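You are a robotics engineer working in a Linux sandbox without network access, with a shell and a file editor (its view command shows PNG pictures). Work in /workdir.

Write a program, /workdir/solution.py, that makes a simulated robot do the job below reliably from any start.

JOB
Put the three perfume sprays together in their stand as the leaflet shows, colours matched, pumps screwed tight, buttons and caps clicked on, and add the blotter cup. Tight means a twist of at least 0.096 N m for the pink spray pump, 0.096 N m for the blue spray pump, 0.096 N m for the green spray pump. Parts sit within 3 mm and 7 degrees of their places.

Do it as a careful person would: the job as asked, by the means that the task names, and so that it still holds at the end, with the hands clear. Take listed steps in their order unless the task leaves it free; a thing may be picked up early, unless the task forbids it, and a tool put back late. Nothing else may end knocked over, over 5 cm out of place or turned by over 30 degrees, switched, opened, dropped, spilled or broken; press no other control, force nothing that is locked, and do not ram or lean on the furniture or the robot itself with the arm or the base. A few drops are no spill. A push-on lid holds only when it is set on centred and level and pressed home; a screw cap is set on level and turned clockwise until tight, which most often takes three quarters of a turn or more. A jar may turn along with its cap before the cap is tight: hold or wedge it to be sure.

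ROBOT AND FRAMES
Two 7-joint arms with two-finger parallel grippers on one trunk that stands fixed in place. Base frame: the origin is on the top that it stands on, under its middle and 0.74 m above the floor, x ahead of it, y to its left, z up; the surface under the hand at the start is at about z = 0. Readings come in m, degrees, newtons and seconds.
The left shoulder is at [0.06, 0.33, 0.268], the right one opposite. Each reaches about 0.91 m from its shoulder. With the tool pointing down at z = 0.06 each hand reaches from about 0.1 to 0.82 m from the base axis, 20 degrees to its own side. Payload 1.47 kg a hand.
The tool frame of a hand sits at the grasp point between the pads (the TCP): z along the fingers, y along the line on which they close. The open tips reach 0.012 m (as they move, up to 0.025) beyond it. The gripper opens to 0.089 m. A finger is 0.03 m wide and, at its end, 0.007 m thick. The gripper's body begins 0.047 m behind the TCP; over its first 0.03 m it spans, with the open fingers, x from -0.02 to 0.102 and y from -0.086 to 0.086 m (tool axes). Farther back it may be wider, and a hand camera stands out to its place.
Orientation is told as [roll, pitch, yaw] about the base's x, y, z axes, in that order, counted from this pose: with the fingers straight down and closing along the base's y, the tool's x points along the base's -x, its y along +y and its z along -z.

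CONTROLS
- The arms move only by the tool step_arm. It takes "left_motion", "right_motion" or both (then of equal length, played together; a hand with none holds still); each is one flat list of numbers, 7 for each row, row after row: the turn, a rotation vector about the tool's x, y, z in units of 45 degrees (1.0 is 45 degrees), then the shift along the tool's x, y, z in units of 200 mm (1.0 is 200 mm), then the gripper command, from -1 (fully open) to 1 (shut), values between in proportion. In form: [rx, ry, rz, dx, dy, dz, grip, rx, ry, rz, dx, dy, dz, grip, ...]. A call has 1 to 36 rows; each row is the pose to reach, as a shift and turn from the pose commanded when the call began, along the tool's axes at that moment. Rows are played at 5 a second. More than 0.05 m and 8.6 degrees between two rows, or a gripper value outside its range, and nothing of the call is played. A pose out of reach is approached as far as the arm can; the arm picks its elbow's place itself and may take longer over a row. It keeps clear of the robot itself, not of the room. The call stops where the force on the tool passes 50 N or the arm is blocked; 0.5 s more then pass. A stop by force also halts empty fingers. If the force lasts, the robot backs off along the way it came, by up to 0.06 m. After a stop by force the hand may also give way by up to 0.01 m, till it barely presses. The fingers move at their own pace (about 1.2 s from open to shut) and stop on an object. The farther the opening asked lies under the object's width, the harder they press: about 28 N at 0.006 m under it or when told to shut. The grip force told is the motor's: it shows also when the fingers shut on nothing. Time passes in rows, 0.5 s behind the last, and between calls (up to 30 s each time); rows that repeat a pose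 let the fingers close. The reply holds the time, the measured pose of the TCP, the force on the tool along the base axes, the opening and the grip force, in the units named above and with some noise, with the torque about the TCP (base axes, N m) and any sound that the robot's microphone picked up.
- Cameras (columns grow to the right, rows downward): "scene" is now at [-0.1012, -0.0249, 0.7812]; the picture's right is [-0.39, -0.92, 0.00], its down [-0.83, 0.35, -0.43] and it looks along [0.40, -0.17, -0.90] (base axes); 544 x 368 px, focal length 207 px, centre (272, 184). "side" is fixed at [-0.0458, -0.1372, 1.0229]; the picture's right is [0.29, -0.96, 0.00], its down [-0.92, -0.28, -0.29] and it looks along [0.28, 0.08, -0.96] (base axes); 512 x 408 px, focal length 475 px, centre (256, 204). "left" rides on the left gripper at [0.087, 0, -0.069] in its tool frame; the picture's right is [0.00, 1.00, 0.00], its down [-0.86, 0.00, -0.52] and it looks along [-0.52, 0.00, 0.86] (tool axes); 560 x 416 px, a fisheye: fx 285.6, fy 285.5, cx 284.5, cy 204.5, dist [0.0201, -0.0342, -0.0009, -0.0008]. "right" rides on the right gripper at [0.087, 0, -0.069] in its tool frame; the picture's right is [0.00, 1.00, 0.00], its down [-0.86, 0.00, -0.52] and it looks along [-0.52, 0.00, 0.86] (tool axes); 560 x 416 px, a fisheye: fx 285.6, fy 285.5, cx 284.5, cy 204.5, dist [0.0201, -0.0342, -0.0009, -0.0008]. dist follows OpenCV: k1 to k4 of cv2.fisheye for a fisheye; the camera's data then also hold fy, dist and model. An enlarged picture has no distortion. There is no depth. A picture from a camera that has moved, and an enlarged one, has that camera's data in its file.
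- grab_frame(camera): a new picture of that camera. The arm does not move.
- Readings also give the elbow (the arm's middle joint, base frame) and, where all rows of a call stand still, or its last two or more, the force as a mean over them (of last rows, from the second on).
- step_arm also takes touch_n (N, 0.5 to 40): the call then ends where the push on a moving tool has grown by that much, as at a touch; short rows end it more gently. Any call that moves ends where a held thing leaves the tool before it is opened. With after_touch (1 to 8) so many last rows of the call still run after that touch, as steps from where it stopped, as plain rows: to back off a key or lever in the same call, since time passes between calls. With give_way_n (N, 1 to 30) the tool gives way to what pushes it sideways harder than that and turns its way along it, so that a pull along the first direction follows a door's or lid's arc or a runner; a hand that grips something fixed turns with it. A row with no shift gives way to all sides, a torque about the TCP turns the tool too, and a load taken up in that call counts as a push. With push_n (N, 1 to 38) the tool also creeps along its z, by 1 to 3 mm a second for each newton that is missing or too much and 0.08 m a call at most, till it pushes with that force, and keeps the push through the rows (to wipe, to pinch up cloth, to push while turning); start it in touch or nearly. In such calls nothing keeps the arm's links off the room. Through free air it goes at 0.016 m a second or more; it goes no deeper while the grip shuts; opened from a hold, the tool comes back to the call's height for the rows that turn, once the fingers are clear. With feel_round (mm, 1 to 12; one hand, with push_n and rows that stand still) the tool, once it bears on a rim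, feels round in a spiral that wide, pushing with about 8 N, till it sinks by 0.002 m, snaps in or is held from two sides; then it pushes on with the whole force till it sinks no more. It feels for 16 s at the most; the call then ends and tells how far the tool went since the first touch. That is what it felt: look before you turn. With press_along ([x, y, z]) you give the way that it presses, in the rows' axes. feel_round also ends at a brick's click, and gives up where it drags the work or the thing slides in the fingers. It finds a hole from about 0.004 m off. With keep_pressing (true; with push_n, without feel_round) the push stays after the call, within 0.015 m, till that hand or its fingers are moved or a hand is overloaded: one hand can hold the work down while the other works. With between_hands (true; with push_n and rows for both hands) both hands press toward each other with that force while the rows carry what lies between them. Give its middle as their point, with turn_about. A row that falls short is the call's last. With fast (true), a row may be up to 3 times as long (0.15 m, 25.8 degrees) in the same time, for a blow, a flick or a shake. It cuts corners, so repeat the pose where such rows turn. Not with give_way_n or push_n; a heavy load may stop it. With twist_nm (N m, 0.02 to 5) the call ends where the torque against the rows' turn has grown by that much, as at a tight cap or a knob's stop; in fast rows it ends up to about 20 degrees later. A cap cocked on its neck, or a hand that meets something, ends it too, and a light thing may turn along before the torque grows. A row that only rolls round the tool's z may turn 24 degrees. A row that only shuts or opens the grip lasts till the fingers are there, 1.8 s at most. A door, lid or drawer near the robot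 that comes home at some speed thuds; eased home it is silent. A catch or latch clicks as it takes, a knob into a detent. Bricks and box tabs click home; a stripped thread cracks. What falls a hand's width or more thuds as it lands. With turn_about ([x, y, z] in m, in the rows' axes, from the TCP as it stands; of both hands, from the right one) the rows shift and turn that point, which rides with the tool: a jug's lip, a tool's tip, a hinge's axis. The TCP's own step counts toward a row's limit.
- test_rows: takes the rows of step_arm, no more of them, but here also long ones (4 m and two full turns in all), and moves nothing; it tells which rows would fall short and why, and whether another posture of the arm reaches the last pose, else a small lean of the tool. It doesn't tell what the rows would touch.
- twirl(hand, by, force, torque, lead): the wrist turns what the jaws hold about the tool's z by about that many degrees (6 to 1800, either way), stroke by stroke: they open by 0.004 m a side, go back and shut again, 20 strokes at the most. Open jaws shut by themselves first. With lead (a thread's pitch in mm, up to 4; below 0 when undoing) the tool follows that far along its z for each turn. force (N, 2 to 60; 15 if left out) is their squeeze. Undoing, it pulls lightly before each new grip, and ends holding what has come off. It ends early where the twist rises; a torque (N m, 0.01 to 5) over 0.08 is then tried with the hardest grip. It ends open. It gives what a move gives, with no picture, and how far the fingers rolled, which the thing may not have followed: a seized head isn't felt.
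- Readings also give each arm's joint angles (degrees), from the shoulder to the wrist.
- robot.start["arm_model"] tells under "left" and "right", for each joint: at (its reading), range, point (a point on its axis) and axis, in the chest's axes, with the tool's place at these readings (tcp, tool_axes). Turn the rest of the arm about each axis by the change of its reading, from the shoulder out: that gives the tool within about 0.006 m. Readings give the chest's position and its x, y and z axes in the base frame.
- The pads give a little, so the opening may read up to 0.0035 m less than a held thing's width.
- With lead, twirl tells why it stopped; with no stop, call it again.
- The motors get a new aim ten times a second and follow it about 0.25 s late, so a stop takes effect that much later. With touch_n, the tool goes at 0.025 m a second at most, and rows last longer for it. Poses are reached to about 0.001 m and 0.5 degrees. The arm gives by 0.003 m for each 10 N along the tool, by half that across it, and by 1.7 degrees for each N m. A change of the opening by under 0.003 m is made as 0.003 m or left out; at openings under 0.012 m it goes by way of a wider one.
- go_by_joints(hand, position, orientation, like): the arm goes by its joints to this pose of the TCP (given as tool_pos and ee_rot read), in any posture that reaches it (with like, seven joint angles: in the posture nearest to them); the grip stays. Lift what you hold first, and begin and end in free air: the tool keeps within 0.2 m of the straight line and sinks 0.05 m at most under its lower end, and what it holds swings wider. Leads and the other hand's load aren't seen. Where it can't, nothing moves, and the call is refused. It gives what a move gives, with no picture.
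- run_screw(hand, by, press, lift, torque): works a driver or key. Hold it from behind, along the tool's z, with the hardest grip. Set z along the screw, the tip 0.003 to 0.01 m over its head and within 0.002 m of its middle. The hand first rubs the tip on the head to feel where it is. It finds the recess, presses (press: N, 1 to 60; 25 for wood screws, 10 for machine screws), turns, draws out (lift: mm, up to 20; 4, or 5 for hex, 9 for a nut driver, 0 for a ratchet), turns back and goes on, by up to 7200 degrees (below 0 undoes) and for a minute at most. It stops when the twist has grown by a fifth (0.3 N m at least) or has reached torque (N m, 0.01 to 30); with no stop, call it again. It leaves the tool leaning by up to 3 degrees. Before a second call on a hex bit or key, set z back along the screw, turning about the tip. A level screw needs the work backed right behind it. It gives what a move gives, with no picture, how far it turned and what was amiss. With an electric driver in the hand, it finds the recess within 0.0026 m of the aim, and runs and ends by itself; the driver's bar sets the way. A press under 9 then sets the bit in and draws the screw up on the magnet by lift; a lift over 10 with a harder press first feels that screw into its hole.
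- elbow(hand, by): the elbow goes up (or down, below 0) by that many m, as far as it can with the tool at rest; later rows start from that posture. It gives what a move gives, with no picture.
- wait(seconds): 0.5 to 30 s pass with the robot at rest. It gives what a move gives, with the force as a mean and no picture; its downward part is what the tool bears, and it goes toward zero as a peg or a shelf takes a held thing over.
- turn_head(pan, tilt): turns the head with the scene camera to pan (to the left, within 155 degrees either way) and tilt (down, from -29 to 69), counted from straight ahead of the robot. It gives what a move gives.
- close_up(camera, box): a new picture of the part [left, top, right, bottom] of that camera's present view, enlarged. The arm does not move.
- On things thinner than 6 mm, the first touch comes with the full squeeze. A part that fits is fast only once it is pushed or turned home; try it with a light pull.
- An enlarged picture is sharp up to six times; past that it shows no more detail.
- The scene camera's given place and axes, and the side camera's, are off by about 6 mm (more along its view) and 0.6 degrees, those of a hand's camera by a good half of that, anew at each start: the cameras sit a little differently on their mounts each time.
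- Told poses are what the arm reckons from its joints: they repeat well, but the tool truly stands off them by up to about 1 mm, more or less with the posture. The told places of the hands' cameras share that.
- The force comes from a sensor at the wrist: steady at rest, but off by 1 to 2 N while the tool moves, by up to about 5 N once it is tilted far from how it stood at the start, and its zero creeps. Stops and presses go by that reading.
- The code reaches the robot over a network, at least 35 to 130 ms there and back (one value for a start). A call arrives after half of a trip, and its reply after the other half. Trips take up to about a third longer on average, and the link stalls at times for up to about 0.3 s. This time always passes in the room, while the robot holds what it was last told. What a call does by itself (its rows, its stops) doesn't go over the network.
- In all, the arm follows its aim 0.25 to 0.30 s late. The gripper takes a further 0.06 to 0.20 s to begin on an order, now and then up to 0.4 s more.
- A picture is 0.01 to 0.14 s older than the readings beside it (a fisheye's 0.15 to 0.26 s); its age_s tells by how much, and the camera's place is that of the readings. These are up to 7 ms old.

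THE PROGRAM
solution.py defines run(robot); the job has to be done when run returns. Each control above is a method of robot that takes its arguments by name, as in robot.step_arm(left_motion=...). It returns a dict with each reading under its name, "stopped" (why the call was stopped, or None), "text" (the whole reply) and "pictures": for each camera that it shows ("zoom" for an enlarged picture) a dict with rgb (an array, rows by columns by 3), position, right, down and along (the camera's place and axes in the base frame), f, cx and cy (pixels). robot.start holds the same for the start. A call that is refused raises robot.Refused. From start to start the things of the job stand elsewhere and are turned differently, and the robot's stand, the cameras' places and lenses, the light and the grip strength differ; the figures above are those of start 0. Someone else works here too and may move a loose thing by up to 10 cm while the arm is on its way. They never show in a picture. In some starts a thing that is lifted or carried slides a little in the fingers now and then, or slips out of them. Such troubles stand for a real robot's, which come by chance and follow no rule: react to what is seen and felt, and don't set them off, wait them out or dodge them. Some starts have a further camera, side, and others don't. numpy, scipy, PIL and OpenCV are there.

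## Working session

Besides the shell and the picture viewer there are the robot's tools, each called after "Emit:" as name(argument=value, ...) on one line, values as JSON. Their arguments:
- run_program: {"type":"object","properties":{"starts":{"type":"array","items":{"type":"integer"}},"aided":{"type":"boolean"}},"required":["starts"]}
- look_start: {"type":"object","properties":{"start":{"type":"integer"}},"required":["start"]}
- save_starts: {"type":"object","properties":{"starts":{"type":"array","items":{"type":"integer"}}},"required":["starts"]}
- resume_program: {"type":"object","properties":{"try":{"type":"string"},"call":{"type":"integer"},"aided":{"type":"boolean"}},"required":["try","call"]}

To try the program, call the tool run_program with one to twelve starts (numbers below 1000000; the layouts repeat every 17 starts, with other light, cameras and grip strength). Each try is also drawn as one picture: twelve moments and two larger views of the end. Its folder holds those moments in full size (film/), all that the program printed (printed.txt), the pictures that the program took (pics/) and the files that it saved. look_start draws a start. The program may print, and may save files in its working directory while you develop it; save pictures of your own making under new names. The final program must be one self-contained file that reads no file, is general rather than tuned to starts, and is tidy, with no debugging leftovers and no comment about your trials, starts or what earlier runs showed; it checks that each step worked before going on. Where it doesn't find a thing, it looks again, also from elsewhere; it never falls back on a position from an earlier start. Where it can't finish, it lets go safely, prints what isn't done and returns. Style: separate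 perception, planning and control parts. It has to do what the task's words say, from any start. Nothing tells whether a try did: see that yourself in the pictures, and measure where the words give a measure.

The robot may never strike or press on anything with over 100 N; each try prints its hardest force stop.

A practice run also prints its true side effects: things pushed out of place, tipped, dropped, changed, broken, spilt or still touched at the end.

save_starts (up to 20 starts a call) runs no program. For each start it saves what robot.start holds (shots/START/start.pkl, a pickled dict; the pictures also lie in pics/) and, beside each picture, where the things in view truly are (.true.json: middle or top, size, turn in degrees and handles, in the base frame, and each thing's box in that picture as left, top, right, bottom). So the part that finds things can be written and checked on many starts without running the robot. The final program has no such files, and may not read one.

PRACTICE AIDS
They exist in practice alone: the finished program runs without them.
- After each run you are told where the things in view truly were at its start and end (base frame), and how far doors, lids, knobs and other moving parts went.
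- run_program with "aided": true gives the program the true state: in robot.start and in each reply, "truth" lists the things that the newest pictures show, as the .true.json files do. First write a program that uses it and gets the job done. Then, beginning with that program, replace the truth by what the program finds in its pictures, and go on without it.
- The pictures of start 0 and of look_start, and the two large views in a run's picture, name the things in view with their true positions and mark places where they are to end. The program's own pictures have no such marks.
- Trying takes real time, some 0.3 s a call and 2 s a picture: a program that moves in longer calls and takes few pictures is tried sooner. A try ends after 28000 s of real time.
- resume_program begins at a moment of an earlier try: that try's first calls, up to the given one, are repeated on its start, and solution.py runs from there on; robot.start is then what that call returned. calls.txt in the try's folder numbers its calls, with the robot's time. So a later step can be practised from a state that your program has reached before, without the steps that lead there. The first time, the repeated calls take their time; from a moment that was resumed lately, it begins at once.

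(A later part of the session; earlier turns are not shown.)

```bash
cd /workdir && wc -l src/*.py && cat src/75_crew.py && cat dev/exp_twist.py
```

```text
    14 src/00_head.py
    93 src/10_geometry.py
    55 src/20_solids.py
   135 src/25_models.py
   165 src/30_view.py
   218 src/35_fit.py
   257 src/40_find.py
    97 src/45_world.py
    75 src/50_kinematics.py
   119 src/55_route.py
   216 src/60_grasp.py
   180 src/65_plan.py
   195 src/70_arm.py
   175 src/75_crew.py
   241 src/80_skills.py
   223 src/90_job.py
  2458 total


# ----------------------------------------------------------------------------
# Control: moving about and looking for things
# ----------------------------------------------------------------------------

class Crew:
    """Both arms and what they know of the table. One arm works while the other waits aside."""

    def __init__(self, robot):
        self.link = Link(robot)
        self.arms = {hand: Arm(self.link, hand) for hand in HANDS}
        self.world = World([arm.chain.shoulder for arm in self.arms.values()])
        self.held = {}

    def route(self, arm, goal):
        held = self.held.get(arm.hand)
        openings = (arm.opening, arm.opening if held else arm.asked_opening)
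        return plan_route(self.world, arm.chain, arm.joints, arm.aim, goal, openings, held)[0]

    def first_out_of_reach(self, arm, holds):
        """The first of the holds that the robot says it can't get to, taking them one after the other; or None."""
        poses, joints = [arm.aim], arm.joints
        for hold in holds:
            above = shifted(hold.tool, hold.loaded[-1] + 0.04 * Z)
            route, joints = plan_route(self.world, arm.chain, joints, poses[-1], above, (hold.opening,))
            poses += route
            outside = shifted(hold.tool, hold.empty[-1])
            if not arm.reaches(poses, shifted(outside, 0.04 * Z), outside, hold.tool):
                return hold
        return None

    def travel(self, arm, goal):
        """Take the hand to the goal over everything that stands between."""
        poses = self.route(arm, goal)
        if not arm.reaches(poses):
            self.unwind(arm)
            poses = self.route(arm, goal)
            if not arm.reaches(poses):
                raise Blocked(f"the {arm.hand} arm can't reach a pose")
        arm.move(*poses[:-2], slack=0.015)
        if goal[2, 3] < TALLEST and is_cramped(self.world, arm.chain, arm.joints, goal):
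            self.unwind(arm)
            raise Blocked(f"the posture that the {arm.hand} arm took leaves it too little room")
        if gap_between(arm.pose, goal)[0] > 0.003:
            arm.move(*poses[-2:], slack=0.005)

    def unwind(self, arm):
        """Bring the arm into its plain posture, high up and far from the wall. Returns whether it had to move."""
        plain = shifted(station_pose(arm.chain, 0, 0.28, 0), 0.06 * Z)
        distance, angle = gap_between(arm.pose, plain)
        if distance < 0.01 and angle < 5:
            return False
        arm.move(*self.route(arm, frame(arm.aim[:3, :3], plain[:3, 3])), slack=0.08)
        try:
            arm.take_posture(plain)
        except Blocked:
            self.untwist_shoulder(arm)
        return True

    def untwist_shoulder(self, arm):
        """A shoulder that has gone half round can only be turned back with the upper arm upright."""
        upright = shifted(station_pose(arm.chain, -35, 0.46, 0), 0.06 * Z)
        twist = np.clip(arm.joints[2], -2.4, 2.4)
        arm.take_posture(upright, arm.chain.solve([upright])[0][0] + (-twist, 0, twist, 0, 0, 0, 0))
        arm.take_posture(upright)

    def park(self, arm):
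        aside = station_pose(arm.chain, *PARKING)
        if gap_between(arm.pose, aside)[0] > 0.02:
            self.travel(arm, aside)
        if arm.joints[0] < 0:
            with contextlib.suppress(Blocked):
                arm.take_posture(aside, TUCKED)

    def make_way_for(self, arm):
        """Park the other arm, and make this one ready if it is parked."""
        for other in self.arms.values():
            if other is not arm:
                self.park(other)
        if gap_between(arm.pose, station_pose(arm.chain, *PARKING))[0] < 0.02 and arm.joints[0] > 0:
            with contextlib.suppress(Blocked):
                arm.take_posture(arm.aim)

    def prepare(self):
        """Raise both hands, and find out how their cameras sit."""
        for arm in self.arms.values():
            arm.move(shifted(arm.pose, (CRUISE - arm.pose[2, 3]) * Z))
        for arm in self.arms.values():
            self.make_way_for(arm)
            for station in STATIONS[:3]:
                self.travel(arm, station_pose(arm.chain, *station))
                if arm.calibrate():
                    break

    def sweep(self, stops):
        """A wide view from each (arm, pose) that can be reached."""
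        views = []
        for arm, pose in stops:
            with contextlib.suppress(Blocked):
                self.make_way_for(arm)
                self.travel(arm, pose)
                if arm.opening > 0.005:
                    arm.grip(0.0)
                views.append(arm.look())
        return views

    def zoom(self, views, targets):
        """Go back to where the views showed each (points, count) best. Returns each target's close-ups."""
        chosen = [best_views(views, points, self.world.others(), count) for points, count in targets]
        close_ups = [[] for _ in targets]
        for view in reversed(views):
            arm, wanted = self.arms[view.hand], [k for k, best in enumerate(chosen) if view in best]
            with contextlib.suppress(Blocked):
                if wanted:
                    self.make_way_for(arm)
                    self.travel(arm, view.tool)
                for k in wanted:
                    close_ups[k].append(arm.look(targets[k][0].mean(axis=0), 0.075))
        return close_ups

    def survey(self, wanted, stops, area, propped=False):
        """Look for the wanted parts, and for stand and holder while they are not known. Returns the views."""
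        world, views = self.world, self.sweep(stops)
        if not views:
            raise Blocked("no place to look from can be reached")
        slabs = [] if world.pockets else [find_slab(kind, views, world.fixtures) for kind in ("stand", "holder")]
        slabs = [world.put(slab) for slab in slabs if slab]
        spots = find_spots(sorted({part.solids[0].paint for part in wanted}), views, area, world.others())
        ball = lattice(0.012, 0.012, 3) + 0.02 * Z
        targets = [(place + ball, 4) for _, place in spots]
        targets += [(transform(slab.pose, [(x * along, y * 0.039, 0.014) for along in (0.03, 0.06, 0.09)]), 3)
                    for slab in slabs for x in (-1, 1) for y in (-1, 1)]
        close_ups = self.zoom(views, targets)
        for k, slab in enumerate(slabs):
            near = sum(close_ups[len(spots) + 4 * k:][:4], [])
            slab = world.put(slab.at(fit_slab(slab, near, world.others(), 0.003).pose))
            reading = slab.kind == "stand" and read_strips(slab, near, world.others(slab.name))
            if reading:
                world.put(reading[0])
                world.pockets = reading[1]
        sightings = [sighting for (paint, place), near in zip(spots, close_ups) if len(near) > 1
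                     for sighting in sight_parts([part for part in wanted if part.solids[0].paint == paint],
                                                 place, near, world.others(), propped)]
        for part in choose_parts(sightings, world.others()):
            world.put(part)
        return views + sum(close_ups, [])

    def map_table(self, views):
        """Make the views agree with each other, then measure all things again and map the rest."""
        world = self.world
        for arm in self.arms.values():
            own = [view for view in views if view.hand == arm.hand]
            arm.mount = refine_mount(own, arm.mount, list(world.things.values()), world.others())
            for view in own:
                view.set_mount(arm.mount)
        for thing in list(world.things.values()):
            slab = thing.kind in ("stand", "holder")
            points = transform(thing.pose, thing.vertices[::4])
            near = [view for view in views if view.shows(points).any()] if slab else best_views(
                views, points, world.others(thing.name), 6)
            fit = fit_slab(thing, near, world.others(), 0.003) if slab else fit_part(thing, near, world.others(), 0.003, 5)
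            world.put(thing.at(fit.pose))
        world.clutter = Clutter.carve(views, world.others())
        world.back = find_far_edge(views)

    def stations(self, turned=0, near=None):
        """Every station of both arms, or those with the best view near a place. turned (degrees) gives other ones."""
        stops = [(arm, station_pose(arm.chain, azimuth + turned * (azimuth < 60), *rest))
                 for arm in reversed(self.arms.values()) for azimuth, *rest in STATIONS]
        if near is None:
            return stops
        previews = [View(arm.lens, arm.hand, pose, arm.mount, 0.0, None) for arm, pose in stops]
        best = best_views(previews, near * (1, 1, 0) + lattice(0.06, 0.03), self.world.fixtures, 6)
        return [stop for stop, preview in zip(stops, previews) if preview in best]

def _do(job):
    c=job.crew
    for arm in c.arms.values(): arm.move(shifted(arm.pose,(CRUISE-arm.pose[2,3])*Z))
    for arm in c.arms.values():
        c.make_way_for(arm)
        for s in (1,-1):
            up=shifted(station_pose(arm.chain,-35*s if s>0 else 20,0.46,0),0.06*Z); c.travel(arm,up)
            j=arm.chain.solve([up])[0][0]; arm.take_posture(up,j+(-2.8*s,0,2.8*s,0,0,0,0))
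            j=np.radians([-143*s,67,157*s,137,-17*s,77,-9*s]); arm.take_posture(arm.chain.forward(j[None])[0][0],j)
            print(arm.hand,np.degrees(arm.joints).round()); c.untwist_shoulder(arm); print(' ->',np.degrees(arm.joints).round(),[(n,r if isinstance(r,str) else '') for n,k,r in _L.log[-3:]])
Job.do=_do
```

```bash
cd /workdir && cat src/70_arm.py src/50_kinematics.py src/55_route.py
```

```text
# ----------------------------------------------------------------------------
# Control: one arm with its gripper and camera
# ----------------------------------------------------------------------------

class Trouble(Exception):
    """A step did not go as planned. The message tells what was seen."""


class Blocked(Trouble):
    """An arm did not get to where it was sent."""


class Dropped(Trouble):
    """A part has left the fingers."""


class Link:
    """Calls the robot, and keeps its latest readings and what it heard."""

    def __init__(self, robot):
        self.robot = robot
        self.readings = robot.start
        self.sounds = []

    def call(self, control, **arguments):
        try:
            reply = getattr(self.robot, control)(**arguments)
        except self.robot.Refused as refusal:
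            raise Blocked(f"{control} was refused: {refusal}") from refusal
        if "left_tool_pos" in reply:
            self.readings = reply
        self.sounds += [line for line in reply["text"].splitlines() if line.startswith("heard")]
        return reply

    def clicked(self):
        return any("snap" in sound or "click" in sound for sound in self.sounds)


class Arm:
    ROWS_PER_CALL = 20
    GIVE = 0.0005      # metres by which the arm yields to each newton
    OUTWARD = 0.42     # a push downward also drives the hand away from the shoulder, by this share

    def __init__(self, link, hand):
        self.link, self.hand = link, hand
        self.chain = Chain(link.robot.start, hand)
        self.lens = link.robot.start["pictures"][hand]
        self.aim = self.pose
        self.asked_opening = self.opening
        self.told_mounts = [inverse(self.pose) @ camera_pose(self.lens)]
        self.mount = self.told_mounts[0]
        self.table_tone = None

    def read(self, name):
        return np.array(self.link.readings[f"{self.hand}_{name}"], float)

    @property
    def pose(self):
        axes = Rotation.from_euler("xyz", self.read("ee_rot"), degrees=True).as_matrix()
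        return frame(axes @ FINGERS_DOWN, self.read("tool_pos"))

    @property
    def joints(self):
        return np.radians(self.read("joint angles"))

    @property
    def opening(self):
        return float(self.read("grip_width"))

    @property
    def force(self):
        return self.read("mean force" if f"{self.hand}_mean force" in self.link.readings else "ft_force")

    def rows(self, poses):
        steps = inverse(self.aim) @ np.array(poses)
        turns = Rotation.from_matrix(steps[:, :3, :3]).as_rotvec(degrees=True)
        for before, after in zip(turns, turns[1:]):
            if np.linalg.norm(after - before) > 180:
                after -= 360 * unit(after)
        rows = np.column_stack([turns / 45, steps[:, :3, 3] / 0.2,
                                np.full(len(poses), np.clip(1 - 2 * self.asked_opening / FULL_OPENING, -1, 1))])
        return {f"{self.hand}_motion": rows.ravel().tolist()}

    def play(self, poses, **guards):
        """Send the poses as rows. Returns why the robot stopped short, or None."""
        for first in range(0, len(poses), self.ROWS_PER_CALL):
            batch = poses[first:first + self.ROWS_PER_CALL]
            stopped = self.link.call("step_arm", **self.rows(batch), **guards)["stopped"]
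            self.aim = self.pose if stopped else batch[-1]
            if stopped and "left the tool" in stopped:
                raise Dropped(f"the part slipped out of the {self.hand} hand")
            if stopped:
                return stopped
        return None

    def move(self, *poses, stride=0.04, slack=0.004):
        """Go through free air, and come to rest at the last pose, or within the slack of it."""
        stopped = self.play(subdivide([self.aim, *poses], stride, 8) + [poses[-1]] * 2)
        distance, angle = gap_between(self.pose, poses[-1])
        self.aim = blend(self.aim, self.pose, 1.0 if distance > 0.004 or angle > 2.5 else 0.5)
        if stopped or distance > slack or angle > 625 * slack:
            raise Blocked(f"the {self.hand} arm fell short of a pose ({stopped or 'no stop was told'})")

    def settle(self, pose):
        """Go to a pose close by, and correct till it is met closely."""
        for _ in range(3):
            self.move(pose, stride=0.01)
            distance, angle = gap_between(self.pose, pose)
            if distance < 0.0006 and angle < 0.6:
                return

    def feel(self, pose, newtons, stride=0.005):
        """Go slowly toward the pose. Returns whether something was touched on the way."""
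        stopped = self.play(subdivide([self.aim, pose], stride, 4) + [pose] * 2, touch_n=newtons)
        if stopped and "force on the tool changed" not in stopped:
            raise Blocked(f"the {self.hand} arm was stopped: {stopped}")
        return bool(stopped)

    def push(self, newtons, floor, until=lambda: False):
        """Push straight down with up to this force, the TCP going no lower than floor, then ease off."""
        start = self.pose[:3, 3]
        inward = unit((self.chain.shoulder - start) * (1, 1, 0))
        self.play([self.aim] * 2)
        zero, force, correction, hardest = self.force, np.zeros(3), np.zeros(3), 0.0
        for _ in range(40):
            sink = np.clip((newtons - force[2]) * self.GIVE * 1.2, 0.001, 0.0025)
            step = correction - sink * Z + inward * sink * self.OUTWARD * (force[2] > 1 or newtons > 15)
            stopped = self.play([shifted(self.aim, step)] * 3)
            force = self.force - zero
            hardest = max(hardest, force[2])
            if stopped or hardest >= newtons or self.pose[2, 3] <= floor or until():
                break
            drift = (self.pose[:3, 3] - start) * (0.7 if newtons > 15 else 0)
            correction = (0.7 * self.GIVE * force - drift) * (1, 1, 0)
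        reached = self.pose
        self.play([blend(self.aim, reached, share) for share in (0.35, 0.7, 1, 1, 1)])
        return hardest

    def grip(self, opening):
        self.asked_opening = opening
        self.play([self.aim] * 2)
        return self.opening

    def reaches(self, route, *last):
        """The robot's own word on whether it can follow the route and go on to the last poses."""
        poses = [route[k] for k in np.unique(np.linspace(0, len(route) - 1, 32).round().astype(int))] + list(last)
        return "every row is in reach" in self.link.call("test_rows", **self.rows(poses))["text"]

    def take_posture(self, pose, joints=None):
        """Go to the pose with the joints near the given ones, or with the elbow plainly up."""
        joints = self.chain.solve([pose])[0][0] if joints is None else joints
        angles = Rotation.from_matrix(pose[:3, :3] @ FINGERS_DOWN).as_euler("xyz", degrees=True)
        stopped = self.link.call("go_by_joints", hand=self.hand, position=pose[:3, 3].tolist(),
                                 orientation=angles.tolist(), like=np.degrees(joints).tolist())["stopped"]
        self.aim = self.pose
        if stopped:
            raise Blocked(f"the {self.hand} arm was stopped: {stopped}")

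    def twirl(self, degrees, torque):
        """Screw in what lies between the fingers. Returns whether the torque was reached."""
        reply = self.link.call("twirl", hand=self.hand, by=degrees, force=20, torque=torque, lead=THREAD_PITCH * 1000)
        self.aim, self.asked_opening = self.pose, self.opening
        return "rose to the torque" in (reply["stopped"] or "")

    def look(self, point=None, radius=None):
        """A close-up of a ball round the point, or with no point the widest square picture."""
        middle, half = np.array([self.lens["cx"], self.lens["cy"]]), np.inf
        size = np.array(self.lens["rgb"].shape[1::-1])
        if point is not None:
            local = transform(inverse(self.pose @ self.mount), point)
            middle = middle + self.lens["f"] * np.radians(angle_between(local, Z)) * unit(local[:2])
            half = self.lens["f"] * radius / np.linalg.norm(local)
        half = np.clip(half, 45, size.min() / 2)
        middle = np.clip(middle, half, size - half)
        box = np.concatenate([middle - half, middle + half]).round().astype(int).tolist()
        picture = self.link.call("close_up", camera=self.hand, box=box)["pictures"]["zoom"]
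        self.told_mounts.append(inverse(self.pose) @ camera_pose(picture))
        told = np.median(self.told_mounts, axis=0)
        tool = camera_pose(picture) @ inverse(frame(nearest_axes(told[:3, :3]), told[:3, 3]))
        return View(picture, self.hand, tool, self.mount, self.opening, self.table_tone)

    def calibrate(self):
        """Find the camera's true place from its view of the fingers. Returns whether that worked."""
        self.table_tone = self.table_tone or self.look().table
        views = []
        for opening in (0.085, 0.05, 0.02):
            self.grip(opening)
            views.append(self.look(transform(self.pose, 0.01 * Z), 0.016 + opening / 2))
        mount, agreement = fit_mount(views, self.told_mounts[-1])
        self.grip(0.0)
        if agreement > 0.4:
            self.mount = mount
        return agreement > 0.4


# ----------------------------------------------------------------------------
# Planning: the arms' kinematics
# ----------------------------------------------------------------------------

class Chain:
    """One arm's joints (radians). Every method works on many postures at once."""

    LIMITS = np.radians([(-130, 130), (-75, 80), (-60, 60), (45, 170), (-150, 150), (-70, 135), (-155, 155)])

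    def __init__(self, start, hand):
        model = start["arm_model"][hand]
        chest = frame(np.array(start["chest axes"]).T, start["chest position"])
        self.rest = np.radians(model["at"])
        self.points = transform(chest, model["point"])
        self.axes = unit(np.array(model["axis"]) @ chest[:3, :3].T)
        self.tool = chest @ frame(nearest_axes(np.transpose(model["tool_axes"])), model["tcp"])
        self.shoulder = self.points[1]
        self.sense = np.sign(self.axes[0, 2])

    def forward(self, joints):
        """Tool poses, and each joint's axis and a point on it."""
        spin, shift = np.tile(np.eye(3), (len(joints), 1, 1)), np.zeros((len(joints), 3))
        axes, points = [], []
        for axis, point, angle in zip(self.axes, self.points, (joints - self.rest).T[..., None, None]):
            axes.append(spin @ axis)
            points.append(spin @ point + shift)
            cross = np.cross(np.eye(3), axis)
            spin = spin @ (np.eye(3) + np.sin(angle) * cross + (1 - np.cos(angle)) * (cross @ cross))
            shift = points[-1] - spin @ point
        poses = np.tile(np.eye(4), (len(joints), 1, 1))
        poses[:, :3, :3], poses[:, :3, 3] = spin, shift
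        return poses @ self.tool, np.stack(axes, 1), np.stack(points, 1)

    def first_guess(self, goals):
        """Elbow up, arm turned toward the wrist, camera turned as the goal has it."""
        wrist = goals[:, :3, 3] - 0.2 * goals[:, :3, 2] - self.shoulder
        azimuth = heading(wrist.T)
        camera_side = goals[:, :3, 0] + goals[:, :3, 2] * (goals[:, 2, 0] / (1 - goals[:, 2, 2] + 1e-6))[:, None]
        joints = np.tile([0.0, -10, 0, 120, 0, 50, 0], (len(goals), 1))
        joints[:, 0] = self.sense * azimuth
        joints[:, 6] = -self.sense * wrap(heading(camera_side.T) - azimuth)
        return np.radians(joints)

    def solve(self, goals, guess=None, steps=30, plain=True):
        """Postures for the goals, and which of them are reached. A plain one keeps the limits and has the elbow up."""
        goals = np.asarray(goals)
        joints = self.first_guess(goals) if guess is None else np.array(guess)
        for step in range(steps):
            joints = np.clip(joints, *self.LIMITS.T) if plain else joints
            poses, axes, points = self.forward(joints)
            twist = Rotation.from_matrix(goals[:, :3, :3] @ poses[:, :3, :3].swapaxes(1, 2)).as_rotvec()
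            error = np.hstack([goals[:, :3, 3] - poses[:, :3, 3], 0.3 * twist])
            slopes = np.concatenate([np.cross(axes, poses[:, None, :3, 3] - points), 0.3 * axes], axis=2)
            change = joints * (0, 0, -0.3 * (plain and step < steps - 6), 0, 0, 0, 0)
            rest = error[..., None] - slopes.swapaxes(1, 2) @ change[..., None]
            change += (slopes @ np.linalg.solve(slopes.swapaxes(1, 2) @ slopes + 2e-4 * np.eye(6), rest))[..., 0]
            joints = joints + change * 0.5 / np.maximum(np.abs(change).max(axis=1, keepdims=True), 0.5)
        return joints, np.linalg.norm(error, axis=1) < 0.0005

    def links(self, joints):
        """Balls that cover wrist and forearm: centres and radii."""
        poses, axes, points = self.forward(joints)
        elbow, wrist = points[:, 3], points[:, 5]
        back = axes[:, 4] * np.sign(np.sum(axes[:, 4] * (elbow - wrist), axis=1, keepdims=True))
        centres = ([poses[:, :3, 3] - depth * poses[:, :3, 2] for depth in (0.2, 0.23, 0.26)]
                   + [wrist + side * axes[:, 5] for side in (-0.025, 0.025)]
                   + [wrist + length * back for length in np.arange(1, 7) * 0.05])
        return np.stack(centres, axis=1), np.array([0.045] * 3 + [0.05] * 2 + [0.055] * 6)

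    def strain(self, joints):
        """Grows as a posture nears the joints' limits."""
        room = np.degrees(np.minimum(joints - self.LIMITS[:, 0], self.LIMITS[:, 1] - joints))
        return (ramp(room, 25, 0) ** 2).sum(axis=1) + 0.2 * (joints[:, 4] ** 2 + 0.2 * joints[:, 6] ** 2)


# ----------------------------------------------------------------------------
# Planning: clearance and routes
# ----------------------------------------------------------------------------

CRUISE = 0.36
PLUMB_LIFT = 0.08    # a route goes straight up and comes straight down by at least this much
WALL_GAP = 0.04
OWN_BODY = ("mast", "base", "left shoulder", "right shoulder")    # the robot keeps its arms off these by itself
STATIONS = ((-70, 0.26), (-42, 0.40), (-25, 0.24), (-15, 0.46), (20, 0.42),
            (-10, 0.22, 0, 90), (10, 0.22, 0, -90), (30, 0.24), (70, 0.3))
PARKING = (50, 0.42, 0)
TUCKED = np.radians([25, -15, -75, 107, -15, 84, 0])    # parked, with the shoulder's bulge turned to the rear


def station_pose(chain, azimuth, radius, lean=20, twist=0):
    """A place to look from. The azimuth and the hand's twist count outward, away from the other arm."""
    side = np.sign(chain.shoulder[1])
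    return frame(tool_axes(side * (azimuth + twist) + 180, lean),
                 chain.shoulder * (1, 1, 0) + turn(Z, side * azimuth) @ (radius, 0, CRUISE))


def carried(poses, points):
    """The points, given in a moving frame, at each of its poses."""
    poses = np.asarray(poses)
    return points @ poses[:, :3, :3].swapaxes(1, 2) + poses[:, None, :3, 3]


@functools.lru_cache(maxsize=None)
def finger_skin(*openings):
    """Points on the fingers, the closer together the nearer the tips."""
    return np.vstack([solid.skin(0.004 if k < 4 else 0.009)
                      for opening in openings for k, solid in enumerate(finger_solids(opening))])


BODY_SKIN = np.vstack([solid.skin(0.014) for solid in GRIPPER_BODY])


def body_clearance(world, tools, ignored=(), coarseness=1):
    """For each tool pose, the room round the gripper's body and camera, less an allowance."""
    points = carried(tools, BODY_SKIN[::coarseness])
    return np.minimum(world.clearance(points, ignored), points[..., 2]).min(axis=1) - 0.004


def own_clearance(world, tools, opening):
    """For each tool pose, the room left before the robot holds its fingers back from an arm's base."""
    balls = np.array([(0, side * y, z) for y, z in ((0.026 + 0.45 * opening, -0.045), (0.004 + 0.5 * opening, 0.012))
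                      for side in (-1, 1)])
    distances = np.min([base.distance(carried(tools, balls)) for base in world.fixtures if base.kind == "base"], axis=0)
    return (distances - (0.042, 0.042, 0.022, 0.022)).min(axis=1)


def link_clearance(world, chain, joints, ignored=()):
    """For each posture, the room round wrist and forearm, less an allowance."""
    centres, radii = chain.links(joints)
    return (np.minimum(world.clearance(centres, ignored, 0.1), centres[..., 2]) - radii).min(axis=1) - 0.008


def wrist_clearance(world, tools):
    """For each tool pose, the room round the wrist, on whichever side of the tool's axis the robot may put it."""
    return world.clearance(carried(tools, Cylinder.ring(0.08, -0.247, 12)), OWN_BODY, 0.1).min(axis=1) - 0.05


def is_cramped(world, chain, joints, goal):
    """Whether the arm, going on from this posture to the goal and a little past it, comes nearer to things than planned."""
    goals = [goal, goal @ frame(origin=0.06 * Z)]
    own, plain = (link_clearance(world, chain, postures, OWN_BODY).min()
                  for postures, _ in (chain.solve(goals, [joints] * 2, plain=False), chain.solve(goals)))
    return own < min(plain - 0.008, 0)


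def raised(chain, pose, height, guess):
    """The pose lifted to this height, and the posture there. High up, a pose near it that is within reach will do."""
    lifted = shifted(pose, (height - pose[2, 3]) * Z)
    joints = np.clip(chain.solve([lifted], [guess])[0], *chain.LIMITS.T)
    nearest = chain.forward(joints)[0][0]
    return nearest if gap_between(nearest, lifted)[0] < height - pose[2, 3] - PLUMB_LIFT else lifted, joints[0]


def swing(world, chain, ends, end_postures, skin, shortcut):
    """Poses and postures on the arc between the ends, drawn in by up to the shortcut and kept well off the wall."""
    first, last = end_postures
    shares = np.linspace(0, 1, 2 + int(np.abs(last - first).max() / 0.1))[:, None]
    postures = first + shares * (last - first)
    poses = chain.forward(postures)[0]
    poses[:, 2, 3] = np.linspace(ends[0][2, 3], ends[1][2, 3], len(poses))
    centres, radii = chain.links(postures)
    wrists = (centres[:, 0] - chain.shoulder) * (1, 1, 0)
    spare = np.linalg.norm(wrists, axis=1, keepdims=True) - 0.32
    inward = unit(wrists) * np.clip(spare, 0, shortcut * np.sin(np.pi * shares))
    fronts = np.hstack([carried(poses, np.vstack([skin, BODY_SKIN]))[..., 0], centres[..., 0] + radii])
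    inward[:, 0] = np.maximum(inward[:, 0], fronts.max(axis=1) + WALL_GAP - world.back)
    poses[:, :3, 3] -= inward
    poses[[0, -1]] = ends
    return poses, chain.solve(poses, postures, 8)[0]


def plan_route(world, chain, joints, start, goal, openings, held=None):
    """Poses that lead up no higher than need be, across and down to the goal; and the posture there.

    held is the thing in the hand, placed in the tool's frame.
    """
    ignored = (held.name,) if held else ()
    load = [transform(held.pose, solid.skin(0.01)) for solid in held.solids] if held else []
    skin = np.vstack([finger_skin(*np.round(openings, 2))[::3]] + load)
    levels = np.array([start[2, 3], np.clip(start[2, 3], goal[2, 3], goal[2, 3] + 0.06)])
    guesses = joints, chain.solve([goal])[0][0]
    for height, shortcut in itertools.product([*np.arange(levels.min(), CRUISE, 0.03), CRUISE], (0, 0.2)):
        heights = np.maximum(levels, height)
        ends, end_postures = zip(*[raised(chain, *end) for end in zip((start, goal), heights, guesses)])
        across, postures = swing(world, chain, ends, end_postures, skin, shortcut)
        points = carried(across, skin)
        room = np.min([np.minimum(world.clearance(points, ignored), points[..., 2]).min(axis=1), wrist_clearance(world, across),
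                       body_clearance(world, across, ignored), link_clearance(world, chain, postures, ignored)], axis=0)
        if room.min() > 0.018 or (room.min() > 0.006 and room.min() >= min(room[0], room[-1]) - 0.001):
            break
    rise, fall = [shifted(pose, min(z - pose[2, 3], PLUMB_LIFT) * Z) for pose, z in zip((start, goal), heights)]
    return [rise, *across, fall, goal], end_postures[1]
```

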